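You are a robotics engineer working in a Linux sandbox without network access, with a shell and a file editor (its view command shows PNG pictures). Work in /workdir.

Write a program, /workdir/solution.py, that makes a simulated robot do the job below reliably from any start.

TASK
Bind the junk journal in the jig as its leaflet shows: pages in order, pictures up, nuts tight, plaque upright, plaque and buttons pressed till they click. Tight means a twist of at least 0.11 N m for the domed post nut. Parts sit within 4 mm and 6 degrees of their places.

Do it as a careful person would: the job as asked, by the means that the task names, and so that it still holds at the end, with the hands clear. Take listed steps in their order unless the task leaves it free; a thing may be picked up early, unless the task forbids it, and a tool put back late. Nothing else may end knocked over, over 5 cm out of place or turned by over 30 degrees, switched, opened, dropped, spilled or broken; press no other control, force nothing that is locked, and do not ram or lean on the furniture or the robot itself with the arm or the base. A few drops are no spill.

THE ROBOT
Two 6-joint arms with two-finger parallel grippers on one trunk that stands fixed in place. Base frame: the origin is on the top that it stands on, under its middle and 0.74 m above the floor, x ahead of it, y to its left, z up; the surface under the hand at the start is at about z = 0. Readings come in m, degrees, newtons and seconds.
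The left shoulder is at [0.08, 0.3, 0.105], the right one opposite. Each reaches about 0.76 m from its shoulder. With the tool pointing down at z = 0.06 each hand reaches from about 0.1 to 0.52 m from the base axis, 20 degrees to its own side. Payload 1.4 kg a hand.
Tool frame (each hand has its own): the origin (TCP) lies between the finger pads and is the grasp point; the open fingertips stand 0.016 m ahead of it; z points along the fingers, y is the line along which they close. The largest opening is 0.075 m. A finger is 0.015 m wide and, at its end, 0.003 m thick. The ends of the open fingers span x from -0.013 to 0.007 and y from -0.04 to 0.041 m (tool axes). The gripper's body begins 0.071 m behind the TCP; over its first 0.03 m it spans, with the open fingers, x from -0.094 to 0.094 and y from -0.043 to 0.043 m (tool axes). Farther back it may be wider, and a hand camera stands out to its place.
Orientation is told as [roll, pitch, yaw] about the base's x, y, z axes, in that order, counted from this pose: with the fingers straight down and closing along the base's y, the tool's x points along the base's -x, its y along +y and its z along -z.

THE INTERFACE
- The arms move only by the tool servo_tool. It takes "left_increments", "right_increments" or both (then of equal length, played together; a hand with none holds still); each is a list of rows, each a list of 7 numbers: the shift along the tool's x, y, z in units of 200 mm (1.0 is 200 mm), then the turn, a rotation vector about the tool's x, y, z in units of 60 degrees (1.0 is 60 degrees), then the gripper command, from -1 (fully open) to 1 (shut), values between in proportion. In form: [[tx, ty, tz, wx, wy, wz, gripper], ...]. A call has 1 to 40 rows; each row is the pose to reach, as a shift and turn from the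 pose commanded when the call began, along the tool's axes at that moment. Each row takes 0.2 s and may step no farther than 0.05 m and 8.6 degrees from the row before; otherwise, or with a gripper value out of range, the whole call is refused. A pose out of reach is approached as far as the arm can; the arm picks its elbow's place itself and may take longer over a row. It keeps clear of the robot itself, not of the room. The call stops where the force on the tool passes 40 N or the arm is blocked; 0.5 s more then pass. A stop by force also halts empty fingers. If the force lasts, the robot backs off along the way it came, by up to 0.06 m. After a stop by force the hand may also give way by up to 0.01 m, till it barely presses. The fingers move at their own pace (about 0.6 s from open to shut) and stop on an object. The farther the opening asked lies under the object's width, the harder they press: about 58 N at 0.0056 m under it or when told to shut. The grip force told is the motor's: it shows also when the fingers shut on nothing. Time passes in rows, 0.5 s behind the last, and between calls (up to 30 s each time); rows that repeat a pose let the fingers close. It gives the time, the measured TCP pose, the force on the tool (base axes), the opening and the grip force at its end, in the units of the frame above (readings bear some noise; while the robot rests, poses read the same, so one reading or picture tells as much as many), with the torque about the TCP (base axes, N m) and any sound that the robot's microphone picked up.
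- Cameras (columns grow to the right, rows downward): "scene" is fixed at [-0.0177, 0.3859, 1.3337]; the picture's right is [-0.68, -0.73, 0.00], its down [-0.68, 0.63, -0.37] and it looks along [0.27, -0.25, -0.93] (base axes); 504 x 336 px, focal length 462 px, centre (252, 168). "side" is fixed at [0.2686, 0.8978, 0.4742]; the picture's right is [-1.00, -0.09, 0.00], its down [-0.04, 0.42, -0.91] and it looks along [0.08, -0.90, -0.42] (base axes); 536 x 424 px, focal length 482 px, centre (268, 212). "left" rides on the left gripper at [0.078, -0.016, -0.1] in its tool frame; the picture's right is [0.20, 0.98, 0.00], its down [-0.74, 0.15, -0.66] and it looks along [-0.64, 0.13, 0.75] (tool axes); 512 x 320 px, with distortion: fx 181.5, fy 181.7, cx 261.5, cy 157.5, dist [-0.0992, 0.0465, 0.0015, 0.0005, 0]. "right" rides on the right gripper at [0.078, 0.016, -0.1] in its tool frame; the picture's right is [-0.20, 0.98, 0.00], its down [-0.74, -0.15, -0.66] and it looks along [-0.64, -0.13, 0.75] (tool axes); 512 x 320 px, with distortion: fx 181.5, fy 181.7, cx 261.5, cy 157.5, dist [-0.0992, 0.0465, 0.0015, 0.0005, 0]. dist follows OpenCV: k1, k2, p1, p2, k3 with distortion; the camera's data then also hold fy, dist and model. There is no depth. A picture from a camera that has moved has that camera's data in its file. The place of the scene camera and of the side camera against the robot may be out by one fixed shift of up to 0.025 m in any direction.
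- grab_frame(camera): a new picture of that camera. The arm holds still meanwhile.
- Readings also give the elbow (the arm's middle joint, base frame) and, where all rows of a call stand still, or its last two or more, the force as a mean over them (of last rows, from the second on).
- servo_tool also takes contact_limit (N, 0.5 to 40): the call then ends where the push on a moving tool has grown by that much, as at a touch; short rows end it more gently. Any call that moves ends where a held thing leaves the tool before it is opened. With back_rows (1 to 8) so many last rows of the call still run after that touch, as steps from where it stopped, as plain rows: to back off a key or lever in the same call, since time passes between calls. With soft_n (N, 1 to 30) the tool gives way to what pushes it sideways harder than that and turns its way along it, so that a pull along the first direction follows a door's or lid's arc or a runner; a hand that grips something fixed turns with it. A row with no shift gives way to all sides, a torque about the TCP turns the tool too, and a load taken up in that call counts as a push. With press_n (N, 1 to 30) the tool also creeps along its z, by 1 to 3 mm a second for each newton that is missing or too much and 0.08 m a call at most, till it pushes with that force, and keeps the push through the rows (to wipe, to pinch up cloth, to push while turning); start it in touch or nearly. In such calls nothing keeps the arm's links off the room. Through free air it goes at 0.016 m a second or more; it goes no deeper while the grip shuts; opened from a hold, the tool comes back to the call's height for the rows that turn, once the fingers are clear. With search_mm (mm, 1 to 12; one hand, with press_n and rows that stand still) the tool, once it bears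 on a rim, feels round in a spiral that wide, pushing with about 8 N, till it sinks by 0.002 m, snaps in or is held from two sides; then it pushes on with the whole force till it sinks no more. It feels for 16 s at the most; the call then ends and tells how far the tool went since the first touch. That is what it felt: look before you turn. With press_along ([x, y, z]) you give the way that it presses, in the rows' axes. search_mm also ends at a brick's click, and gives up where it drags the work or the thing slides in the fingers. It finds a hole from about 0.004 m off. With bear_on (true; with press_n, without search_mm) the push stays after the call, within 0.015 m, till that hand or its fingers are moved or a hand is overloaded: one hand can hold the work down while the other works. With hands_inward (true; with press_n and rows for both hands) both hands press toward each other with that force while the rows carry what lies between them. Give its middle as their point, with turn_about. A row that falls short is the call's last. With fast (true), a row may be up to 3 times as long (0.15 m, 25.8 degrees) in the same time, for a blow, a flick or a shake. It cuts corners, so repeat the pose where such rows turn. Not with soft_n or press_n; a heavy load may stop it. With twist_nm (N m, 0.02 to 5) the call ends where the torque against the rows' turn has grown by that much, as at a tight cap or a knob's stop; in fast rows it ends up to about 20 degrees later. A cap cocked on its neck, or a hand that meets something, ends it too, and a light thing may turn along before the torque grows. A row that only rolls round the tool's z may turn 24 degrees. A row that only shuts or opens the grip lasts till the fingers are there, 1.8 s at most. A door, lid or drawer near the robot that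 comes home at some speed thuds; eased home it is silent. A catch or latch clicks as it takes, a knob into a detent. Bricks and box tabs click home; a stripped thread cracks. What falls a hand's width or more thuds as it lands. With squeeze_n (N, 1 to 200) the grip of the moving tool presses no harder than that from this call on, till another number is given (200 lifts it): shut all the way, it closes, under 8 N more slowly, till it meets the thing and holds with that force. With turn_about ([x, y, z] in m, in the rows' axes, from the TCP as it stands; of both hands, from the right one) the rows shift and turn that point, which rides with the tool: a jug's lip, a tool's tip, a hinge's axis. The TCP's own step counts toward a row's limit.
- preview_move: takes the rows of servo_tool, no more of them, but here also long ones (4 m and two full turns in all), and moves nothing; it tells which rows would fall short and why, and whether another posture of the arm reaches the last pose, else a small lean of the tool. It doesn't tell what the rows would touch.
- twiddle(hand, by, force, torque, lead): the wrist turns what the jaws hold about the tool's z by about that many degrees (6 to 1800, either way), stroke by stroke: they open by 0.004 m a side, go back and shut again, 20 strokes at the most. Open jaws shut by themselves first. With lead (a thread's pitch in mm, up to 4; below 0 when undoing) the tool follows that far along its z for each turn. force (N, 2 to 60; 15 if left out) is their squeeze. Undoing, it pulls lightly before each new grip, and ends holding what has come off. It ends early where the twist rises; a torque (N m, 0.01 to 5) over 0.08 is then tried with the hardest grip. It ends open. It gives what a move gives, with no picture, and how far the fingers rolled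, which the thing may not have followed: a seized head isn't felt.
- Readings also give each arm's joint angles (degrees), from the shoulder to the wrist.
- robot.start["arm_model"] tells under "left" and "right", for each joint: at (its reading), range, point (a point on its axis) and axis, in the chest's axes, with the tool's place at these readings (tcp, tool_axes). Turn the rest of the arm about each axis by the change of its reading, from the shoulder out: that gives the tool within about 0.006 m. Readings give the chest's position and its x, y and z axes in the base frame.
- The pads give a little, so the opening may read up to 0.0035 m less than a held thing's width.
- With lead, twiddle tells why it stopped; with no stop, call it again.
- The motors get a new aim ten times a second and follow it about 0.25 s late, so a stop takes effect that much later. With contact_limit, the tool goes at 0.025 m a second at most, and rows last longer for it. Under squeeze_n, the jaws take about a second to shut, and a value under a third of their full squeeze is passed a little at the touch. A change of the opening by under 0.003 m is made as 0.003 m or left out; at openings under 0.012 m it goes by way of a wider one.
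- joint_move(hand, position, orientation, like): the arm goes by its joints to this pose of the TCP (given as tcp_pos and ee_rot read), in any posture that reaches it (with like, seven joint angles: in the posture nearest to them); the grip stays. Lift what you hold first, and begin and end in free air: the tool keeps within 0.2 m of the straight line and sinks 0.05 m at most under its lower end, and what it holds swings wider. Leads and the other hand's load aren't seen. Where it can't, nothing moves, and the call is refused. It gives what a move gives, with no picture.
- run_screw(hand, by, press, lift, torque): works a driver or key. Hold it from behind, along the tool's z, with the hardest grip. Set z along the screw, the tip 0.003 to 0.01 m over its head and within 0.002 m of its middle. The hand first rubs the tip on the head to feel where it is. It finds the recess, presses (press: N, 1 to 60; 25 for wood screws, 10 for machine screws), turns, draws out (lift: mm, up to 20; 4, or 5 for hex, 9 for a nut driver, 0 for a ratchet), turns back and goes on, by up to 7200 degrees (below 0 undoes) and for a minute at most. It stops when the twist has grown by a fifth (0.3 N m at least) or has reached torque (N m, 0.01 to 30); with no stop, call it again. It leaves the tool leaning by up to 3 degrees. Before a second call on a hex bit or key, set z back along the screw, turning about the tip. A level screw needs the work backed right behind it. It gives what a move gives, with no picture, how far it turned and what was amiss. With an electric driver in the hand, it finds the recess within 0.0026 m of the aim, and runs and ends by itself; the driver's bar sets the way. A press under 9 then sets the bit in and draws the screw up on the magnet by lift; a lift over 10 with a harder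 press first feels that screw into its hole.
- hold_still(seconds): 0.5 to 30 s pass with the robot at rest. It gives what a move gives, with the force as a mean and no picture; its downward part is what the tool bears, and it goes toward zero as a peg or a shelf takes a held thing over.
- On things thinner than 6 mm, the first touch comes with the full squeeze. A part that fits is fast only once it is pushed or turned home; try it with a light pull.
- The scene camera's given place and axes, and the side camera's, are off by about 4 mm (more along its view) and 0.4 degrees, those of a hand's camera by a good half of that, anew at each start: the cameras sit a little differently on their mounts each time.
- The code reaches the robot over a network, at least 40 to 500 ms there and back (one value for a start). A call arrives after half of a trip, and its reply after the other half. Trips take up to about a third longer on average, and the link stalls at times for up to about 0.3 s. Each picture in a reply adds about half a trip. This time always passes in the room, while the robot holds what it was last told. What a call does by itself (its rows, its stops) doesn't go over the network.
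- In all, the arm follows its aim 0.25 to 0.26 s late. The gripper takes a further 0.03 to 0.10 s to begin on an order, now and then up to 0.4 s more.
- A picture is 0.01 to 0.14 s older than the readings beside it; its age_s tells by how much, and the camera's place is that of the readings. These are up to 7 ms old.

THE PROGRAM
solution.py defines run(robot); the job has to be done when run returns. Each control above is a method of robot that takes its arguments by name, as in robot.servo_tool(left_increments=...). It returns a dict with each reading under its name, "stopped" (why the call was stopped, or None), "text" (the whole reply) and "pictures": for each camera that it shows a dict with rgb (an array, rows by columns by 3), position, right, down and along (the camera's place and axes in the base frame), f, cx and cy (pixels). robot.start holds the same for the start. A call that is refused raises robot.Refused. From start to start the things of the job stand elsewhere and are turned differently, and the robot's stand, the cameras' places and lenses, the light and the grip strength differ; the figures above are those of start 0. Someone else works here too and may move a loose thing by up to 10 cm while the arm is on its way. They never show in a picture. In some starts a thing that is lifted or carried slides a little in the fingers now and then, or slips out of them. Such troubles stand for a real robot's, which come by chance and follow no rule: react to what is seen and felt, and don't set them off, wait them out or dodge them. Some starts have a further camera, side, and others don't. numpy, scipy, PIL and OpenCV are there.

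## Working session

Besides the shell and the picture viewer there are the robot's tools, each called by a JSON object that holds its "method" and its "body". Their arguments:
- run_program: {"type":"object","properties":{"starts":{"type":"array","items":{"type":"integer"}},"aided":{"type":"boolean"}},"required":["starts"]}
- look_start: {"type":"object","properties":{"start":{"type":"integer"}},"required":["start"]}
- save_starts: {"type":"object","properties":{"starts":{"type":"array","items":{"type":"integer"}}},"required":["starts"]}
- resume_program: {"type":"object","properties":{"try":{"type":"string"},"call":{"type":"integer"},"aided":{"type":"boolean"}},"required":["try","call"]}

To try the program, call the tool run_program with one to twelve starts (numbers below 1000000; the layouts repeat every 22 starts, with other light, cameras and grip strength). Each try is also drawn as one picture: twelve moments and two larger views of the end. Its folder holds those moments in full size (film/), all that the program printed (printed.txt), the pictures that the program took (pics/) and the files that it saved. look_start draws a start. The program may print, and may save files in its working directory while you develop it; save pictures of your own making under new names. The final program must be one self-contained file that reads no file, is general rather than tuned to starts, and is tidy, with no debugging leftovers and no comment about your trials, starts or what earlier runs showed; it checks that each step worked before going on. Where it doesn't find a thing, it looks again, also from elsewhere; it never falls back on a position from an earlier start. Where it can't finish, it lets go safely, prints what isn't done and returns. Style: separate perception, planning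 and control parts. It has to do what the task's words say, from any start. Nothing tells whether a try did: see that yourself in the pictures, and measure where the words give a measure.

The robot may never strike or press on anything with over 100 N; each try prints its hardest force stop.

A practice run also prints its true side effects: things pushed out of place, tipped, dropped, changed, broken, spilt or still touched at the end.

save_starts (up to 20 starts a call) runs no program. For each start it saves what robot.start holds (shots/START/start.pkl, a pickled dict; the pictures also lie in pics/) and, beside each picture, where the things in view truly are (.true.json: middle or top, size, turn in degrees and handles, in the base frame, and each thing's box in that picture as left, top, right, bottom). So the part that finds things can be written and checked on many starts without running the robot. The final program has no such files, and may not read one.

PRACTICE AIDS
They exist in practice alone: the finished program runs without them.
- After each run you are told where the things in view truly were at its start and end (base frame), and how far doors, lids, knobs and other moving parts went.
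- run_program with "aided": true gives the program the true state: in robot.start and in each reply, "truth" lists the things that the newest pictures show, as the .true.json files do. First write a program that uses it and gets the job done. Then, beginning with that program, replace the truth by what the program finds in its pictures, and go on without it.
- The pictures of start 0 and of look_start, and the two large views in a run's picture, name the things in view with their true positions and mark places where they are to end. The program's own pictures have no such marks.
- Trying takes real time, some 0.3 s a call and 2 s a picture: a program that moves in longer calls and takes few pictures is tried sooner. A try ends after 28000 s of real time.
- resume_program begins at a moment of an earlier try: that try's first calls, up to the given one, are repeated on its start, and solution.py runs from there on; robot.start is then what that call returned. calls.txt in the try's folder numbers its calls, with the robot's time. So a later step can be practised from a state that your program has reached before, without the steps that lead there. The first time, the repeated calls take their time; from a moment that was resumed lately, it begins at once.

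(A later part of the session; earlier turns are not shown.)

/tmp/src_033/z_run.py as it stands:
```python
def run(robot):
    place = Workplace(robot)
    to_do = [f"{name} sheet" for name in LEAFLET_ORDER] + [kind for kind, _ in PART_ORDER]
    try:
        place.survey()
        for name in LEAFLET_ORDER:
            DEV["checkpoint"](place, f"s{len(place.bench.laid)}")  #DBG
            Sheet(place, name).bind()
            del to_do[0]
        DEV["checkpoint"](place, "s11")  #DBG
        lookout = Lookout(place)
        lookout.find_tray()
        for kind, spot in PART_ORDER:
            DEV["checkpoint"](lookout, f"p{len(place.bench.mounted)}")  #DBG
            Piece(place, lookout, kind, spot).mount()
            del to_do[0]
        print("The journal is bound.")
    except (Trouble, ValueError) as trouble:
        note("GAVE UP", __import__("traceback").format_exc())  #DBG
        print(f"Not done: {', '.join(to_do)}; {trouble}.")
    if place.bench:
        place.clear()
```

```bash
cd /workdir; cat src/i_parts.py src/z_run.py
```

```text
# =============================================================================
# The job: strip, washers, nuts, plaque and buttons
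# =============================================================================


class Lookout:
    """Finds the small parts, also when they have been moved or dropped."""

    def __init__(self, place):
        self.place, self.bench, self.looks, self.searched = place, place.bench, 0, False

    def look(self, sight):
        def look():
            self.looks += 1
            postures = {hand: arm.q for hand, arm in self.place.arms.items()}
            hand, q = best_lookout(self.place.rig.models, self.bench, postures, sight, self.looks)
            arm = self.place.arms[hand]
            if arm.width > 0:
                arm.grip(0.0)
            self.place.travel(arm, q)
            return arm, arm.look()

        return persist(look, times=3)

    def find_tray(self):
        points = apply(self.bench.jig, [0.2 * Y, *itertools.product((-0.18, 0, 0.18), (0.1, 0.31), (0,))])
        for _ in range(4):
            _, view = self.look(Sight(points, Z, 20, (0.27, 0.35)))
            fit = find_tray(view, self.bench)
            show(fit, "tray")  #DBG
            if fit is not None and fit.match > GOOD_MATCH:
                self.bench.tray = level(fit.T)
                self.bench.take_in(view)
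                for part in self.bench.tray_parts():
                    self.bench.expect(part)
                return
        raise Trouble("the tray was not found")

    def search(self, kind):
        """Looks over all the table round the jig, for the sake of a part of that kind."""
        if kind in ("strip", "washer"):
            self.find_tray()
        self.searched, unseen = True, table_points(self.bench)
        enough = 0.015 * len(unseen)
        for _ in range(9):
            if len(unseen) < enough:
                break
            patch = next_patch(self.bench, unseen)
            _, view = self.look(Sight(patch, Z, 20, (0.25, 0.32)))
            self.bench.take_in(view)
            if kind == "strip":
                self.bench.hints += spot_strip(view, patch[0])
            show_view(view, "survey", len(unseen))  #DBG
            seen = np.all([view_quality(view, self.bench, unseen + 0.007 * d) > 0.4 for d in (X, Y, -X, -Y)], 0)
            unseen = unseen[~seen & (np.linalg.norm(unseen - patch[0], axis=1) > 0.02)]
        note("hints", [(h.look, round(float(h.strength), 1), (h.T - self.bench.jig)[:2, 3].round(3).tolist()) for h in self.bench.hints])  #DBG

    def inspect(self, kind, hint):
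        """Looks closely at a hint, from a little away from the jig, and returns the part if it is one of that kind."""
        point = hint.T[:3, 3]
        away = unit((point - self.bench.jig[:3, 3]) * [1, 1, 0] + 1e-6)
        _, view = self.look(Sight(point + 0.025 * np.array([0 * X, X, Y, -X, -Y]), Z + 0.1 * away, 12, (0.15, 0.22)))
        if kind != "strip":
            self.bench.forget(hint.look, point)
        self.bench.take_in(view)
        near = [new for new in self.bench.hints if new.look == hint.look and norm((new.T - hint.T)[:2, 3]) < 0.013]
        return identify(view, self.bench, kind, max(near, key=lambda new: new.strength, default=hint).T)

    def look_at_journal(self):
        """A picture of the journal from straight above, the camera's pose fixed by the jig."""
        arm, view = self.look(Sight(jig_points(self.bench), Z, 10, (0.17, 0.22)))
        fit = locate_jig(view, self.bench)
        if fit.match > GOOD_MATCH - 0.08:
            self.place.learn(arm, view, fit)
        return view

    def find(self, kind, lost=False):
        """The part of that kind to take next; one that was `lost` is first looked for on the journal."""
        for _ in range(2 * lost):
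            part = find_on_journal(self.look_at_journal(), self.bench, kind)
            if part is not None:
                return part
        if kind == "nut" and not self.searched:
            self.search(kind)
        for again in (True, True, False):
            tried = []
            while len(tried) < 5:
                hints = [hint for hint in self.bench.hints if hint.look == LOOKS[kind]
                         and all(norm((hint.T - old.T)[:2, 3]) > 0.013 for old in tried)]
                if not hints:
                    break
                tried.append(max(hints, key=lambda hint: hint.strength))
                part = self.inspect(kind, tried[-1])
                if part is not None:
                    return part
            if again:
                self.search(kind)
        raise Trouble(f"no {kind} was found")


class Piece:
    """Brings one small part home on the journal."""

    def __init__(self, place, lookout, kind, spot):
        self.place, self.lookout, self.bench, self.models = place, lookout, place.bench, place.rig.models
        self.kind, self.spot, self.seat = kind, spot, seat_of(place.bench, kind, spot)
        self.arm = self.hold = self.width = self.part = None
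        self.failed, self.grasp, self.lost = [], None, False

    def mount(self):
        persist(self.bring, lambda: persist(self.recover, times=3), 8)
        self.bench.mounted.append(Part(self.kind, self.seat))

    def bring(self):
        """Takes the part, setting it down for a better hold where that is needed, and puts it on its pin."""
        for _ in range(7):
            self.grasp = None
            self.part = self.lookout.find(self.kind, self.lost)
            self.lost = self.part.T[2, 3] > JIG_SIZE[2]
            self.grasp = plan_grasp(self.models, self.bench, self.part, self.seat, self.failed)
            if self.grasp is None:
                self.shove(self.part)
                continue
            self.pick(self.part, self.grasp)
            if self.grasp.final:
                self.fit_on()
                return self.leave_home()
            self.set_down()
        raise Trouble(f"no good hold on the {self.kind} was found")

    def recover(self):
        """After a trouble: leaves the part on the table, and takes the hand away."""
        if self.grasp is None:
            return
        self.failed.append(self.grasp.hold)
        if self.hold is not None and self.arm.holding:
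            self.arm.glide(shifted(self.arm.tool, 0.02 * Z), free=False)
            self.set_down()
        else:
            self.let_go()
            self.place.back_off(self.arm)

    def taken(self, hold):
        self.hold, self.arm.load, self.lost = hold, part_balls(self.kind, inverse(hold)), True

    def let_go(self, room=FINGER_ROOM):
        self.arm.grip(self.width + room)
        self.hold, self.arm.load = None, NO_BALLS

    def shove(self, part):
        """Pushes a part that can't be grasped where it lies into the open, with shut fingers."""
        hand, behind, way = plan_shove(self.models, self.bench, part)
        arm, end = self.place.arms[hand], shifted(behind, way)
        note("shove", hand, behind[:3, 2].round(2), behind[:3, 1].round(2), way)  #DBG
        arm.grip(0.0)
        self.place.make_way(arm, [backed(behind, 0.03), behind, end])
        self.place.travel(arm, arm.model.joints(backed(behind, 0.03)))
        with suppress(Stop):
            arm.glide(backed(behind, 0.012))
            arm.glide(behind, behind, step=0.003, free=False)
            show_view(arm.look(), "behind_" + self.kind, arm.shortfall * 1e3, arm.reply[hand + "_wrist_force"])  #DBG
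            arm.glide(end, step=0.002, free=False)
        self.bench.forget(LOOKS[self.kind], part_middle(part))
        self.bench.expect(Part(self.kind, shifted(part.T, (arm.tool - behind)[:3, 3] * [1, 1, 0] - 0.004 * unit(way))))
        show_view(arm.look(), "shoved_" + self.kind, arm.shortfall * 1e3, arm.reply[hand + "_wrist_force"])  #DBG
        clear = shifted(arm.tool, 0.003 * (Z - unit(way)))
        arm.glide(clear, backed(clear, 0.03), free=False)

    def pick(self, part, grasp):
        self.arm, self.width, hold = self.place.arms[grasp.hold.hand], grasp.width, grasp.hold.T
        arm, bench = self.arm, self.bench
        note("grasp", self.kind, arm.hand, grasp.final, "tip", apply(hold, FINGER_REACH * Z) * 1e3, "tool z", (part.T @ hold)[:3, 2].round(2))  #DBG
        arm.grip(grasp.width + FINGER_ROOM)
        self.place.make_way(arm, [backed(part.T @ hold, APPROACH), part.T @ hold])
        self.place.travel(arm, arm.model.joints(backed(part.T @ hold, APPROACH)))
        view = arm.look(fine=True)
        if view_quality(view, bench, part_middle(part) + 0.007 * np.array([X, Y, -X, -Y])).min() > 0:
            fit = likelier(refit_part(view, bench, part, 0.0025, 0.0003, 0, 2), refit_part(view, bench, part, 0.007, 0.0003, 0, 4, 900))
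            show(fit, "ready_" + self.kind)  #DBG
            if fit.match < PART_MATCH or apart(fit.T, part.T)[0] > 0.011:
                raise Trouble(f"the {self.kind} isn't where it was")
            part = Part(self.kind, fit.T)
        arm.glide(backed(part.T @ hold, 0.02))
        arm.glide(part.T @ hold, step=0.004, free=False)
        part = Part(self.kind, shifted(part.T, self.touch_down(part.T @ hold) * Z))
        show_view(arm.look(), "at_" + self.kind, (arm.tool - part.T @ hold)[:3, 3] * 1e3)  #DBG
        held = inverse(arm.tool) @ part.T
        arm.grip(0.0)
        note("gripped", arm.opening, arm.reply[arm.hand + "_gripper_force"])  #DBG
        if not arm.holding or abs(arm.opening + 0.001 - grasp.width) > 0.004:
            raise Trouble(f"the fingers missed the {self.kind}")
        held[1, 3] = inverse(hold)[1, 3]
        self.taken(inverse(held))
        bench.forget(LOOKS[self.kind], part_middle(part))
        arm.glide(backed(arm.tool, 0.012), step=0.004, free=False)
        arm.withdraw(APPROACH - 0.012)

    def touch_down(self, tool):
        """Feels with the fingertips for the ground just under them, and returns how much higher it is than thought."""
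        arm = self.arm
        tips = placed(tool, fine_hand_balls(arm.hand, arm.width))
        gap = (tips[:, 2] - tips[:, 3] - self.bench.ground(tips[:, :3])).min()
        if gap > 0.004:
            return 0.0
        for beyond in (0.0035, 0.006):
            arm.glide(shifted(tool, -(gap + beyond) * Z), step=0.003, free=False)
            if arm.shortfall[2] < -0.002:
                break
        rise = float(np.clip((arm.tool - tool)[2, 3] + gap, -0.004, 0.003))
        note("touch", "gap", gap * 1e3, "rise", rise * 1e3, "short", arm.shortfall * 1e3)  #DBG
        arm.glide(shifted(tool, (rise - 0.0015 * (gap < 0.001)) * Z), step=0.003, free=False)
        return rise

    def set_down(self):
        arm = self.arm
        T = plan_set_down(self.models, self.bench, self.part, Grasp(Hold(arm.hand, self.hold), self.width, False), self.seat)
        tool = T @ self.hold
        self.place.make_way(arm, [backed(tool, APPROACH), tool])
        self.place.travel(arm, arm.model.joints(backed(tool, APPROACH)))
        arm.glide(backed(tool, 0.015))
        arm.glide(shifted(tool, -0.002 * Z), step=0.004, free=False)
        show_view(arm.look(), "down_" + self.kind, arm.shortfall * 1e3)  #DBG
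        self.let_go()
        self.bench.expect(Part(self.kind, T))
        self.lost = False
        arm.withdraw(APPROACH)

    def fit_on(self):
        """Puts the held part on its pin, and presses or screws it home if it is one that snaps or has a thread."""
        arm = self.arm
        seat = best_seat(arm.model, self.bench, self.kind, self.seat, self.hold, self.width)[0]
        snaps = self.kind in SNAPPING
        on_top = shifted(seat, (STUD_HEIGHT if snaps else POST_TOP - seat[2, 3]) * Z)
        self.place.make_way(arm, [shifted(on_top, HOVER * Z) @ self.hold, seat @ self.hold])
        self.place.travel(arm, arm.model.joints(shifted(on_top, HOVER * Z) @ self.hold))
        for side in (1, -1, 1):
            self.sight()
            self.place.rig.sounds.clear()
            if self.thread(on_top, side) and (not snaps or self.snap()):
                return self.screw_down(seat) if self.kind == "nut" else None
            arm.glide(shifted(arm.tool, 0.008 * Z), shifted(on_top, HOVER * Z) @ self.hold, step=0.005, free=False)
            arm.get_in_step()
        raise Trouble(f"the {self.kind} doesn't go on")

    def leave_home(self):
        """Lets the part go, and checks by sight that it is on its seat."""
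        self.let_go(0.008)
        with suppress(Stop):
            self.arm.withdraw(APPROACH)
        looks = [lambda: self.arm.look(fine=True), *[self.lookout.look_at_journal] * 3]
        if not any(is_home(look(), self.bench, Part(self.kind, self.seat)) for look in looks):
            raise Trouble(f"the {self.kind} isn't on its seat")

    def sight(self):
        """Looks past the held part at the jig, and corrects both the arm's model and the hold."""
        arm, bench = self.arm, self.bench
        arm.check_load()
        view = arm.look(fine=True)
        carried = inverse(view.T) @ arm.tool
        fit = locate_jig(view, bench, around=[(arm.tool @ inverse(self.hold), part_shape(self.kind))])
        show(fit, "jig")  #DBG
        if fit.match > GOOD_MATCH - 0.08:
            self.place.learn(arm, view, fit)
        tool = view.T @ carried
        held = likelier(*(locate_in_hand(view, bench, Part(self.kind, tool @ inverse(self.hold)), tool, slip) for slip in (0.0015, 0.005)))
        T = held.T if held.match > PART_MATCH else held.guess
        middle = (inverse(tool) @ T @ self.grasp.hold.T)[1, 3]
        arm.model.learn_pinch(middle, held.support.sum() * (held.match > PART_MATCH))
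        show(held, "held_" + self.kind, "tilt", tilt_of(held.T), "mid", middle * 1e3, arm.model.pinch_middle * 1e3)  #DBG
        self.taken(inverse(shifted(T, (arm.model.pinch_middle - middle) * tool[:3, 1])) @ arm.tool)

    def land(self, T, depth, stir=()):
        """Lifts the part a little, takes it over the pose T and sends it that far below; returns its shift from T."""
        arm, below = self.arm, shifted(T, -depth * Z)
        here = arm.tool @ inverse(self.hold)
        lifted, above = shifted(here, max(T[2, 3] + 0.0035 - here[2, 3], 0) * Z), shifted(T, 0.0035 * Z)
        poses = [lifted, lifted, above, above, below, *(below @ motion for motion in stir)]
        arm.glide(*(each @ self.hold for each in poses), step=0.003, free=False)
        return (arm.tool @ inverse(self.hold) - T)[:3, 3]

    def thread(self, on_top, side):
        """Feels for the pin's top with the part held aside, then pecks about till the part sinks below that height."""
        depth, least, lowest = SINKING[self.kind]
        aside = 0.005 * side * unit((on_top @ self.hold)[:3, 1] * [1, 1, 0])
        rim = self.land(shifted(on_top, aside), 0.008)[2]
        note("rim", rim * 1e3, self.arm.reply[self.arm.hand + "_wrist_force"])  #DBG
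        if rim < -0.0078:
            return False
        on_top, aims, landings = shifted(on_top, max(rim, lowest) * Z), [], []
        while len(aims) < 12:
            aim = next_peck(aims, landings)
            stir = stirring(0.002, 1.2 * (self.kind == "strip")) if aims and self.kind in ("strip", "washer", "nut") else ()
            aims.append(aim)
            landings.append(aim + self.land(shifted(on_top, aim), depth, stir))
            note("peck", (aim * 1e3).round(1), (landings[-1] * 1e3).round(1), self.arm.reply[self.arm.hand + "_wrist_force"])  #DBG
            if landings[-1][2] < -least or self.place.rig.heard("snap", "click") or is_caught(aims, landings):
                return True
            on_top = shifted(on_top, max(landings[-1][2] - 0.0007, 0) * Z)
        return False

    def snap(self):
        """Presses harder and harder till the part is heard to snap in."""
        arm, rig = self.arm, self.place.rig
        rest, point = arm.q, apply(arm.tool, inverse(self.hold)[:3, 3])
        for force in (12, 19, 26, 32, 38):
            if not rig.heard("snap", "click"):
                arm.push(rest, point, force)
                note("pushed", force, ((arm.tool - arm.model.tool(rest))[:3, 3] * 1e3).round(1), arm.reply[arm.hand + "_wrist_force"], arm.reply[arm.hand + "_wrist_torque"], rig.sounds)  #DBG
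        arm.follow(np.linspace(arm.goal, rest, 3)[1:], free=False)
        return rig.heard("snap", "click")

    def screw_down(self, seat):
        """Turns the nut stroke by stroke till two strokes running end on the twist that it takes."""
        arm = self.arm
        angles = stroke_angles(arm.model, self.bench, seat, self.hold, self.width)
        start, turned, tight = (arm.tool @ inverse(self.hold))[2, 3] - seat[2, 3] - 0.0005, 0, 0

        def way(angles):
            height = start - min(THREAD_LEAD * turned / 360, 0.003)
            return arm.model.joints(shifted(seat @ pose(R=turns(2, angles)), height * Z) @ self.hold)

        def angle():
            return angles[np.argmin(effort(way(angles), arm.q))]

        while turned < 4000:
            if turned:
                arm.grip(self.width + 0.008)
                arm.get_in_step()
                with suppress(Stop):
                    arm.follow(way(np.arange(angle(), min(angle() + 48 if tight else 360, angles[0]) + 1, STROKE_STEP)), free=False)
                arm.grip(0.0)
                if not arm.holding:
                    raise Trouble("the nut has come off its post")
            first = angle()
            stroke = np.arange(first, angles[-1] - 1, -3)[:16] if tight else angles[angles <= first]
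            tight = tight + 1 if arm.twist(way(stroke), TIGHT) else 0
            turned += max(first - angle(), STROKE_STEP)
            note("stroke", turned, tight, angles[[0, -1]], ((arm.tool @ inverse(self.hold) - seat)[:3, 3] * 1e3).round(1), arm.reply[arm.hand + "_wrist_torque"])  #DBG
            if tight == 2:
                return
        self.let_go(0.008)
        raise Trouble("the nut doesn't get tight")
def run(robot):
    """Does the whole job, or as much of it as can be done, and leaves the hands clear."""
    place = Workplace(robot)
    to_do = [f"{name} sheet" for name in LEAFLET_ORDER] + [kind for kind, _ in PART_ORDER]
    try:
        place.survey()
        for name in LEAFLET_ORDER:
            DEV["checkpoint"](place, f"s{len(place.bench.laid)}")  #DBG
            Sheet(place, name).bind()
            del to_do[0]
        DEV["checkpoint"](place, "s11")  #DBG
        lookout = Lookout(place)
        lookout.find_tray()
        for kind, spot in PART_ORDER:
            DEV["checkpoint"](lookout, f"p{len(place.bench.mounted)}")  #DBG
            Piece(place, lookout, kind, spot).mount()
            del to_do[0]
        print("The journal is bound.")
    except (Trouble, ValueError) as trouble:
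        note("GAVE UP", __import__("traceback").format_exc())  #DBG
        print(f"Not done: {', '.join(to_do)}; {trouble}.")
    if place.bench:
        place.clear()
```

```bash
cd /workdir; cat src/h_sheets.py src/c_things.py
```

```text
# =============================================================================
# The job: pages and cover
# =============================================================================


class Watch:
    """A hand that stands still over the jig, its camera's pose fixed by the jig itself."""

    def __init__(self, place, arm):
        view = arm.look()
        fit = locate_jig(view, place.bench)
        show(fit, "jig")  #DBG
        if fit.match > GOOD_MATCH - 0.08:
            place.learn(arm, view, fit)
        self.arm, self.drift = arm, view.T @ inverse(arm.tool @ arm.model.mount)

    def look(self):
        view = self.arm.look()
        view.T = self.drift @ view.T
        return view


class Sheet:
    """Brings one sheet from the rack onto the posts."""

    def __init__(self, place, name):
        self.place, self.bench, self.arms, self.name = place, place.bench, place.arms, name
        self.slot = min(slot for slot in self.bench.leans if SLOTS[slot] == name)
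        self.hold = self.wanted = self.tilt = self.layer = self.watch = self.push = None
        self.picks, self.lays = [], 0

    @property
    def holder(self):
        return self.arms[self.hold.hand]

    def taken(self, hold):
        self.hold = hold
        self.holder.load = sheet_balls(self.name, inverse(hold.T))

    def let_go(self, width):
        self.holder.grip(width)
        self.holder.load, self.hold = NO_BALLS, None

    def bind(self):
        persist(self.pick, self.leave_in_rack, 5)
        persist(self.lay, self.lift_clear, 5)
        persist(self.push_down, lambda: self.place.back_off(self.layer), 3)
        self.bench.laid.append(self.name)

    def leave_in_rack(self):
        """After a pick that failed: lets the sheet be, and looks anew where the rack is."""
        if self.slot in self.bench.leans:
            if self.hold:
                self.let_go(SHEET_OPENING)
            for arm in (self.arms[hold.hand] for hold in self.picks[-1:]):
                arm.grip(SHEET_OPENING)
                self.place.back_off(arm)
                self.place.travel(arm, PARKED, open_rack=True)
            self.place.find_rack()

    def lift_clear(self):
        """After a pass or a lay that failed: parts the hands, and lifts the sheet off the posts."""
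        if self.hold is None:
            return
        holder, free = self.holder, self.arms[other(self.hold.hand)]
        free.grip(0.02)
        self.place.back_off(free)
        holder.check_load()
        if holder.tool[2, 3] < POST_TOP + 0.025:
            holder.glide(shifted(holder.tool, 0.025 * Z), free=False)

    def pick(self):
        bench = self.bench
        if self.hold:
            return
        (hold, way_out), (self.wanted, self.tilt) = plan_sheet(self.place.rig.models, bench, self.slot, self.picks)
        self.picks.append(hold)
        arm = self.arms[hold.hand]
        ready = backed(bench.sheet_in(self.slot) @ hold.T)
        arm.grip(SHEET_OPENING)
        self.place.make_way(arm, [ready, *(bench.rack @ upright_in(self.slot) @ T @ hold.T for T in (pose(), way_out))])
        self.place.travel(arm, arm.model.joints(ready), open_rack=True)
        view = arm.look()
        rack = locate_rack(view, bench)
        show(rack, "rack")  #DBG
        fit = locate_in_rack(view, bench, rack.T, self.slot)
        show(fit, "slot", self.slot)  #DBG
        if min(rack.match, fit.match + 0.05) < GOOD_MATCH:
            raise Trouble(f"the {self.name} sheet isn't where it was")
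        bench.rack, sheet = level(rack.T), fit.T
        arm.glide(backed(sheet @ hold.T, 0.03))
        arm.glide(sheet @ hold.T, step=0.005)
        arm.grip(0)
        if not arm.holding or arm.opening > sheet_size(self.name)[2] + 0.002:
            raise Trouble(f"the fingers missed the {self.name} sheet")
        self.taken(Hold(arm.hand, clamped(inverse(sheet) @ arm.tool)))
        upright = rack.T @ upright_in(self.slot)
        self.draw_out(upright)
        del bench.leans[self.slot]
        arm.glide(upright @ way_out @ self.hold.T, step=0.012)
        show_view(arm.look(), "out")  #DBG

    def draw_out(self, upright):
        """Lifts the sheet from its slot; one that sticks is pulled harder while the free hand holds the rack down."""
        arm, helper = self.holder, self.arms[other(self.hold.hand)]
        arm.glide(upright @ pose(0.002 * X) @ self.hold.T, step=0.004, free=False)
        if self.pull(upright, 0.012, 0.0008, 3):
            return
        arm.glide(shifted(arm.tool, -0.002 * Z), free=False)
        space = self.place.rig.space(helper, obstacles(self.bench, open_rack=True))
        above, on = plan_hold_down(space, self.bench, self.slot)
        helper.grip(0.0)
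        self.place.travel(helper, helper.model.joints(above), make_way=False, open_rack=True)
        helper.glide(on, step=0.005, free=False)
        helper.push(helper.goal, apply(on, FINGER_REACH * Z), 15)
        note("held down", helper.reply[helper.hand + "_wrist_force"], (inverse(self.bench.rack) @ on)[:3, 2:].T)  #DBG
        try:
            if not self.pull(upright, 0.028, 0.004, 9):
                raise Trouble(f"the {self.name} sheet sticks in its slot")
        except Trouble:
            arm.glide(shifted(arm.tool, -0.002 * Z), free=False)
            raise
        finally:
            helper.glide(on, above, free=False)
            self.place.travel(helper, PARKED, make_way=False, open_rack=True)

    def pull(self, upright, lead, more, tries):
        """Pulls the sheet up with the command `lead` ahead; where it stalls, it is rocked and pulled by `more`."""
        arm, foot = self.holder, pose(-sheet_size(self.name)[0] / 2 * X)
        stalls, before = 0, -1.0
        while stalls <= tries:
            risen = (inverse(upright @ foot) @ arm.tool @ inverse(self.hold.T) @ foot)[0, 3]
            note("risen", risen, "stalls", stalls, *(a.reply[a.hand + "_wrist_force"] for a in self.arms.values()), arm.reply[arm.hand + "_wrist_torque"])  #DBG
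            if risen > SLOT_LIFT - 0.004:
                return True
            stalls, before = stalls + (risen < before + 0.003), max(risen, before)
            lifted, sway = upright @ pose((risen + lead + more * stalls) * X) @ foot, min(1.5 * stalls, 5)
            rocking = [lifted @ pose(R=turn(Z, angle)) @ inverse(foot) for angle in ((sway, -sway, 0) if sway else (0,))]
            arm.glide(*(sheet @ self.hold.T for sheet in rocking), step=0.004, free=False)
        return False

    def locate(self, view, slip, doubt):
        """Finds the held sheet in a picture, also if it has slid in the fingers."""
        guess, pinch = self.holder.tool @ inverse(clamped(self.hold.T)), self.hold.T[:3, 3]
        fit = locate_held(view, self.name, guess, pinch, slip, doubt)
        if fit.match < GOOD_MATCH + 0.1:
            fit = max(fit, locate_held(view, self.name, guess, pinch, 0.01, doubt), key=lambda fit: fit.match)
        show(fit, "held_" + self.name)  #DBG
        if fit.match < GOOD_MATCH - 0.05:
            raise Trouble(f"the {self.name} sheet isn't seen in the {self.hold.hand} hand")
        return fit.T

    def pass_on(self, holds):
        giver, taker = self.holder, self.arms[other(self.hold.hand)]
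        near = {hand: arm.q for hand, arm in self.arms.items()}
        sheet, hold = plan_pass(self.place.rig.models, self.bench, self.name, self.hold, holds, near)
        self.place.travel(giver, giver.model.joints(sheet @ self.hold.T))
        taker.grip(0.02)
        sheet = giver.tool @ inverse(self.hold.T)
        ready = taker.model.joints(backed(sheet @ hold.T))
        eye = unit((taker.model.tool(ready) @ taker.model.mount - sheet)[:3, 3])
        points = apply(sheet, [0 * Z, *sheet_corners(self.name)])
        sights = [Sight(points, eye + 1.5 * side * sheet[:3, 2], 25, (0.15, 0.22)) for side in (-1, 1)]
        sheet = self.locate(self.place.look_from(taker, sights, ready), 0.004, 0.002)
        self.taken(Hold(giver.hand, clamped(inverse(sheet) @ giver.tool)))
        self.place.travel(taker, taker.model.joints(backed(sheet @ hold.T)), make_way=False)
        taker.glide(sheet @ hold.T, step=0.006)
        taker.grip(0)
        if not taker.holding:
            raise Trouble(f"the {taker.hand} hand missed the {self.name} sheet")
        self.let_go(0.02)
        self.taken(Hold(taker.hand, clamped(inverse(sheet) @ taker.tool)))
        giver.withdraw(0.045)

    def over(self, height, tilt, aside=(0, 0)):
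        """The tool's pose that has the holes on the posts' lines at that height."""
        return shifted(over_posts(self.bench, self.name, height, tilt), (*aside, 0)) @ self.hold.T

    def suits(self):
        """Whether the sheet is held about as the lay needs it."""
        shift, degrees = apart(self.hold.T, self.wanted.T)
        return self.hold.hand == self.wanted.hand and shift < 0.009 and degrees < 8

    def lay(self):
        if self.hold is None:
            return
        self.lays += 1
        for passes in range(5):
            if self.suits() and (passes or self.lays % 2):
                break
            self.pass_on(next_holds(self.name, self.hold, self.wanted))
        self.layer, tilt = self.holder, self.tilt
        self.push = plan_push(self.layer.model, self.bench, self.over(POST_TOP + 0.005, tilt))
        self.watch = self.take_up_watch(tilt, self.push)
        self.thread(self.watch, tilt)
        self.let_go(0.01 + sheet_size(self.name)[2])
        self.layer.withdraw(0.032)
        self.layer.glide(shifted(self.layer.tool, 0.025 * Z))

    def take_up_watch(self, tilt, push):
        """Puts the free hand's camera over the posts, and then the sheet under it."""
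        place, bench, layer, watcher = self.place, self.bench, self.holder, self.arms[other(self.hold.hand)]
        high, hover = POST_TOP + 0.03, POST_TOP + 0.005
        postures = layer.model.joints(np.array([self.over(high, tilt), self.over(hover, tilt), push[0]]))
        if not joint_room(postures).min() > 0:
            raise Trouble(f"the {self.name} sheet can't be brought over the posts in this hold")
        place.travel(layer, waiting_posture(Space(layer.model, layer.carried, obstacles(bench)), bench, postures[0]))
        there = np.vstack([layer.balls()]
                          + [np.vstack(arm_balls(layer.model, q, hand_balls(layer.hand, 0.02))) for q in postures])
        points = apply(over_posts(bench, self.name, hover, tilt), [0.013 * Y, *POSTS, *POSTS, *sheet_corners(self.name)])
        sight = Sight(np.vstack([points, jig_points(bench)]), Z + 0.15 * Y, 12, (0.14, 0.22))
        space = Space(watcher.model, hand_balls(watcher.hand, 0), obstacles(bench, jig_top=high + 0.005), there)
        watcher.grip(0.0)
        place.travel(watcher, best_viewpoint(space, watcher.q, [sight]))
        watch = Watch(place, watcher)
        place.travel(layer, postures[0], make_way=False, jig_top=stack_top(bench.laid))
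        return watch

    def holes(self, watch, slip=0.0015):
        """Where the held sheet's holes are, from the posts' feet."""
        sheet = self.locate(watch.look(), slip, 0.0012)
        self.taken(Hold(self.hold.hand, inverse(sheet) @ self.holder.tool))
        holes = apply(inverse(self.bench.jig) @ sheet, sheet_holes(self.name) - sheet_size(self.name)[2] / 2 * Z) - POSTS
        note("holes", (holes.ravel() * 1e3).round(1))  #DBG
        return holes

    def thread(self, watch, tilt):
        """Lowers the sheet onto the posts, and stirs it round on their tips till both are through."""
        layer, hover, low = self.holder, POST_TOP + 0.004 + stagger(tilt), release_height(self.bench, tilt)
        self.holes(watch, 0.004)
        for _ in range(4):
            for _ in range(5):
                layer.glide(self.over(hover + 0.008, tilt), step=0.005)
                layer.glide(self.over(hover, tilt), step=0.002)
                if np.linalg.norm(self.holes(watch)[:, :2], axis=1).max() < 0.0011:
                    break
            for radius in (0, 0.0012, 0.002, 0.003):
                circle = [radius * turn(Z, angle)[:2, 1] for angle in range(0, 405, 45) if radius]
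                layer.glide(*(self.over(low, tilt, aside) for aside in (*circle, (0, 0))), step=0.0015, free=False)
                holes = self.holes(watch)
                if holes[:, 2].max() < POST_TOP - 0.0025 and np.linalg.norm(holes[:, :2], axis=1).max() < 0.002:
                    return
        raise Trouble(f"the {self.name} sheet doesn't go onto the posts")

    def push_down(self):
        """Pushes the sheet down the posts with shut fingers, and checks by touch and by sight that it lies there."""
        arm, (above, down) = self.layer, self.push
        arm.grip(0.0)
        self.place.travel(arm, arm.model.joints(above), make_way=False, jig_top=POST_TOP)
        arm.glide(down, step=0.005, free=False)
        note("push short", (arm.shortfall * 1e3).round(1))  #DBG
        short = -arm.shortfall[2]
        arm.glide(above)
        flat = over_posts(self.bench, self.name, stack_top(self.bench.laid), (0, 0))
        fit = Fit([self.watch.look()], sheet_shape(self.name), flat, freedoms((0.001, 0.001, 0.001), (0.5, 0.5, 0.7))).search(500)
        show(fit, "laid", self.name, (apply(inverse(self.bench.jig) @ fit.T, sheet_holes(self.name)) - POSTS).ravel() * 1000)  #DBG
        if short > 0.009 or fit.match < 0.1:
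            raise Trouble(f"the {self.name} sheet doesn't lie flat on the stack")
# =============================================================================
# Perception: the things of the job
# =============================================================================

TABLE, WOOD, DARK_WOOD, BRASS = (185, 175, 158), (185, 130, 80), (80, 55, 45), (150, 110, 45)
LEDGER, CARD, MAROON, GOLD = (190, 175, 130), (215, 205, 190), (60, 22, 28), (200, 160, 80)
GOOD_MATCH = 0.3

JIG_SIZE = np.array([0.1628, 0.1226, 0.04])
COVER_SIZE = np.array([0.142, 0.102, 0.004])
PAGE_SIZE = np.array([0.136, 0.096, 0.001])
LINING, POST_TOP, POST_DIAMETER = 0.044, 0.071, 0.0045
POSTS = np.array([[-0.04, 0.038, 0.0], [0.04, 0.038, 0.0]])
STUDS = np.array([[0.028, -0.01, 0.0], [-0.008, -0.01, 0.0], [-0.04, -0.01, 0.0]])

SHEETS = {"ledger": LEDGER, "green": (30, 95, 55), "yellow": (200, 170, 45), "blue": (50, 70, 110),
          "purple": (75, 40, 125), "pink": (205, 140, 160), "red": (135, 25, 30), "cover": (75, 24, 34)}
LEAFLET_ORDER = ["blue", "ledger", "red", "green", "ledger", "pink", "ledger", "yellow", "purple", "ledger", "cover"]
SLOTS = ["ledger"] * 4 + ["green", "yellow", "blue", "purple", "pink", "red", "cover"]
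SLOT_PITCH, SLOT_RISE, LEAN = 0.0254, 0.004, 6.0
RACK_SIZE = np.array([0.286, 0.116, 0.045])


def sheet_size(name):
    return COVER_SIZE if name == "cover" else PAGE_SIZE


def sheet_holes(name):
    return POSTS if name == "cover" else POSTS - 0.002 * Y


def sheet_solid(name, T=np.eye(4), shade=1.0):
    """A page or the front cover: x runs to its top, y to its holes, z out of its picture."""
    kind, back = (Block, SHEETS[name]) if name == "cover" else (Card, LEDGER if name == "ledger" else CARD)
    return kind(T[:3, 3], sheet_size(name), shade * np.array(back), tuple(shade * c for c in SHEETS[name]), T[:3, :3])


def sheet_shape(name):
    """A sheet with its holes and the border that is printed on it."""
    size = sheet_size(name)
    face = size[2] / 2 * Z
    shape = [sheet_solid(name)] + [Round(hole + side * face, 0.0057, 2e-5, UNKNOWN) for hole in sheet_holes(name) for side in (-1, 1)]
    if name in ("green", "blue", "purple", "red"):
        shape.append(Frame(face, (size - 0.0054) * [1, 1, 0], UNKNOWN))
    if name == "blue":
        shape.append(Block(face, (*(size[:2] - 0.0125), 1e-5), CARD))
    return shape


def sheet_corners(name):
    return np.array(list(itertools.product((-1, 0, 1), (-1, 1), (0,)))) * sheet_size(name) / 2


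def stack_top(laid):
    return LINING + sum(sheet_size(name)[2] for name in laid)


def jig_shape(laid=()):
    """The jig with the back cover, its posts, and the sheets that lie on it."""
    fences = [((0, 0.0554), (0.12, 0.0086)), ((0, -0.0554), (0.12, 0.0086)),
              ((0.0754, 0), (0.0086, 0.08)), ((-0.0754, 0), (0.0086, 0.08))]
    top = stack_top(laid)
    shape = [Block((0, 0, JIG_SIZE[2] / 2), JIG_SIZE, WOOD), Block((0, 0, LINING - 0.002), COVER_SIZE, MAROON, LEDGER)]
    shape += [Block((*at, 0.042), (*size, 0.004), DARK_WOOD) for at, size in fences]
    shape += [post_solid(post, top) for post in POSTS]
    if laid:
        name, size = laid[-1], (*sheet_size(laid[-1])[:2], top - LINING)
        middle = (0, (POSTS - sheet_holes(name))[0, 1], (top + LINING) / 2)
        shape.append(Block(middle, size, LEDGER, SHEETS[name], edges=name == "cover"))
    if "cover" in laid:
        shape += [Block((0, -0.0111, top), (0.121, 0.0652, 1e-4), GOLD), Block((0, 0.0239, top), (0.123, 0.0048, 2e-4), CARD)]
        shape += [stud_solid(stud, top) for stud in STUDS]
    return shape


def post_solid(post, top):
    return Round(post + (POST_TOP + top) / 2 * Z, POST_DIAMETER, POST_TOP - top, BRASS)


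def stud_solid(stud, top):
    return Round(stud + (top + 0.0004) * Z, 0.0093, 0.0005, (85, 62, 25))


def slot_pose(slot, lean=LEAN):
    """Where a sheet stands in the rack's frame."""
    foot = pose(((slot - 5) * SLOT_PITCH, 0, 0.006 + slot * SLOT_RISE), turn(Y, lean - 90))
    return foot @ pose(X * sheet_size(SLOTS[slot])[0] / 2)


def upright_in(slot):
    """Where a sheet stands free of both walls of its slot."""
    return pose(0.001 * X) @ slot_pose(slot, 0.0)


def rack_shape(leans):
    """The rack with the sheets that are left in it; `leans` maps their slots to their lean."""
    wedge = Wedge((0, 0, RACK_SIZE[2] / 2), RACK_SIZE, SLOT_RISE / SLOT_PITCH, (85, 52, 38))
    return [wedge] + [sheet_solid(SLOTS[slot], slot_pose(slot, lean), 0.7) for slot, lean in leans.items()]


def find_on_table(view, shape, area, yaws, pixels):
    """The best fit of a shape that stands somewhere in the area, or None."""
    loose = freedoms((0.008, 0.008, 0.003), (0, 0, 3))
    fits = [Fit([view], shape, T, loose, behind=TABLE).search(300) for T in scan(view, shape, area, yaws, TABLE, pixels)]
    return max(fits, key=lambda fit: fit.support.sum(), default=None)


def level(T, height=0.0):
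    """The pose set level at that height."""
    return flat_pose((T[0, 3], T[1, 3], height), yaw_of(T))


def locate_jig(view, bench, shift=0.003, degrees=0.7, around=()):
    """Fits the jig, given the doubt about the camera's pose."""
    loose = camera_freedoms(view, bench.jig, shift, degrees)
    fit = Fit([view], jig_shape(bench.laid), bench.jig, loose, [*bench.solids()[1:], *around], TABLE)
    return fit.search(3000 if shift > 0.005 else 700)


def locate_rack(view, bench, shift=0.002):
    """Fits the rack, given the doubt about its place."""
    loose = np.vstack([freedoms((shift, shift, 0), (0, 0, 250 * shift)), camera_freedoms(view, bench.rack, 0.002, 0.5)])
    return Fit([view], rack_shape(bench.leans), bench.rack, loose, bench.solids()[:1], TABLE).search(1000)


def search_rack(view, bench):
    """The best fit of the rack at or round its last place, and how its sheets lean in that fit."""
    found = [(locate_rack(view, bench, 0.008), bench.leans)]
    if found[0][0].match < GOOD_MATCH + 0.1:
        area, yaws = [(middle - 0.11, middle + 0.11) for middle in bench.rack[:2, 3]], yaw_of(bench.rack) + np.arange(-30, 31, 5)
        for lean in (LEAN, -LEAN):
            leans = dict.fromkeys(bench.leans, lean)
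            found.append((find_on_table(view, rack_shape(leans), area, yaws, 10), leans))
    return max((each for each in found if each[0]), key=lambda each: each[0].support.sum())


def locate_in_rack(view, bench, rack, slot):
    """Fits one sheet, which may lean either way in its slot, given the rack's pose as this view shows it."""
    name, rest = SLOTS[slot], {k: lean for k, lean in bench.leans.items() if k != slot}
    loose = freedoms((0.0005, 0.0015, 0.001), (0, 4, 0), pivot=-X * sheet_size(name)[0] / 2)
    return Fit([view], [sheet_solid(name, shade=0.7)], rack @ slot_pose(slot, bench.leans[slot]), loose,
               [(rack, rack_shape(rest))]).search(500)


def locate_held(view, name, guess, pinch, slip, doubt):
    """Fits a sheet held at `pinch` (its own frame), which may have slid by `slip`; the hand's place is in `doubt`."""
    loose = freedoms((slip, slip, doubt), (400 * doubt, 400 * doubt, 700 * slip), pivot=pinch)
    return Fit([view], sheet_shape(name), guess, loose).search(1500 if slip > 0.002 else 600)
```

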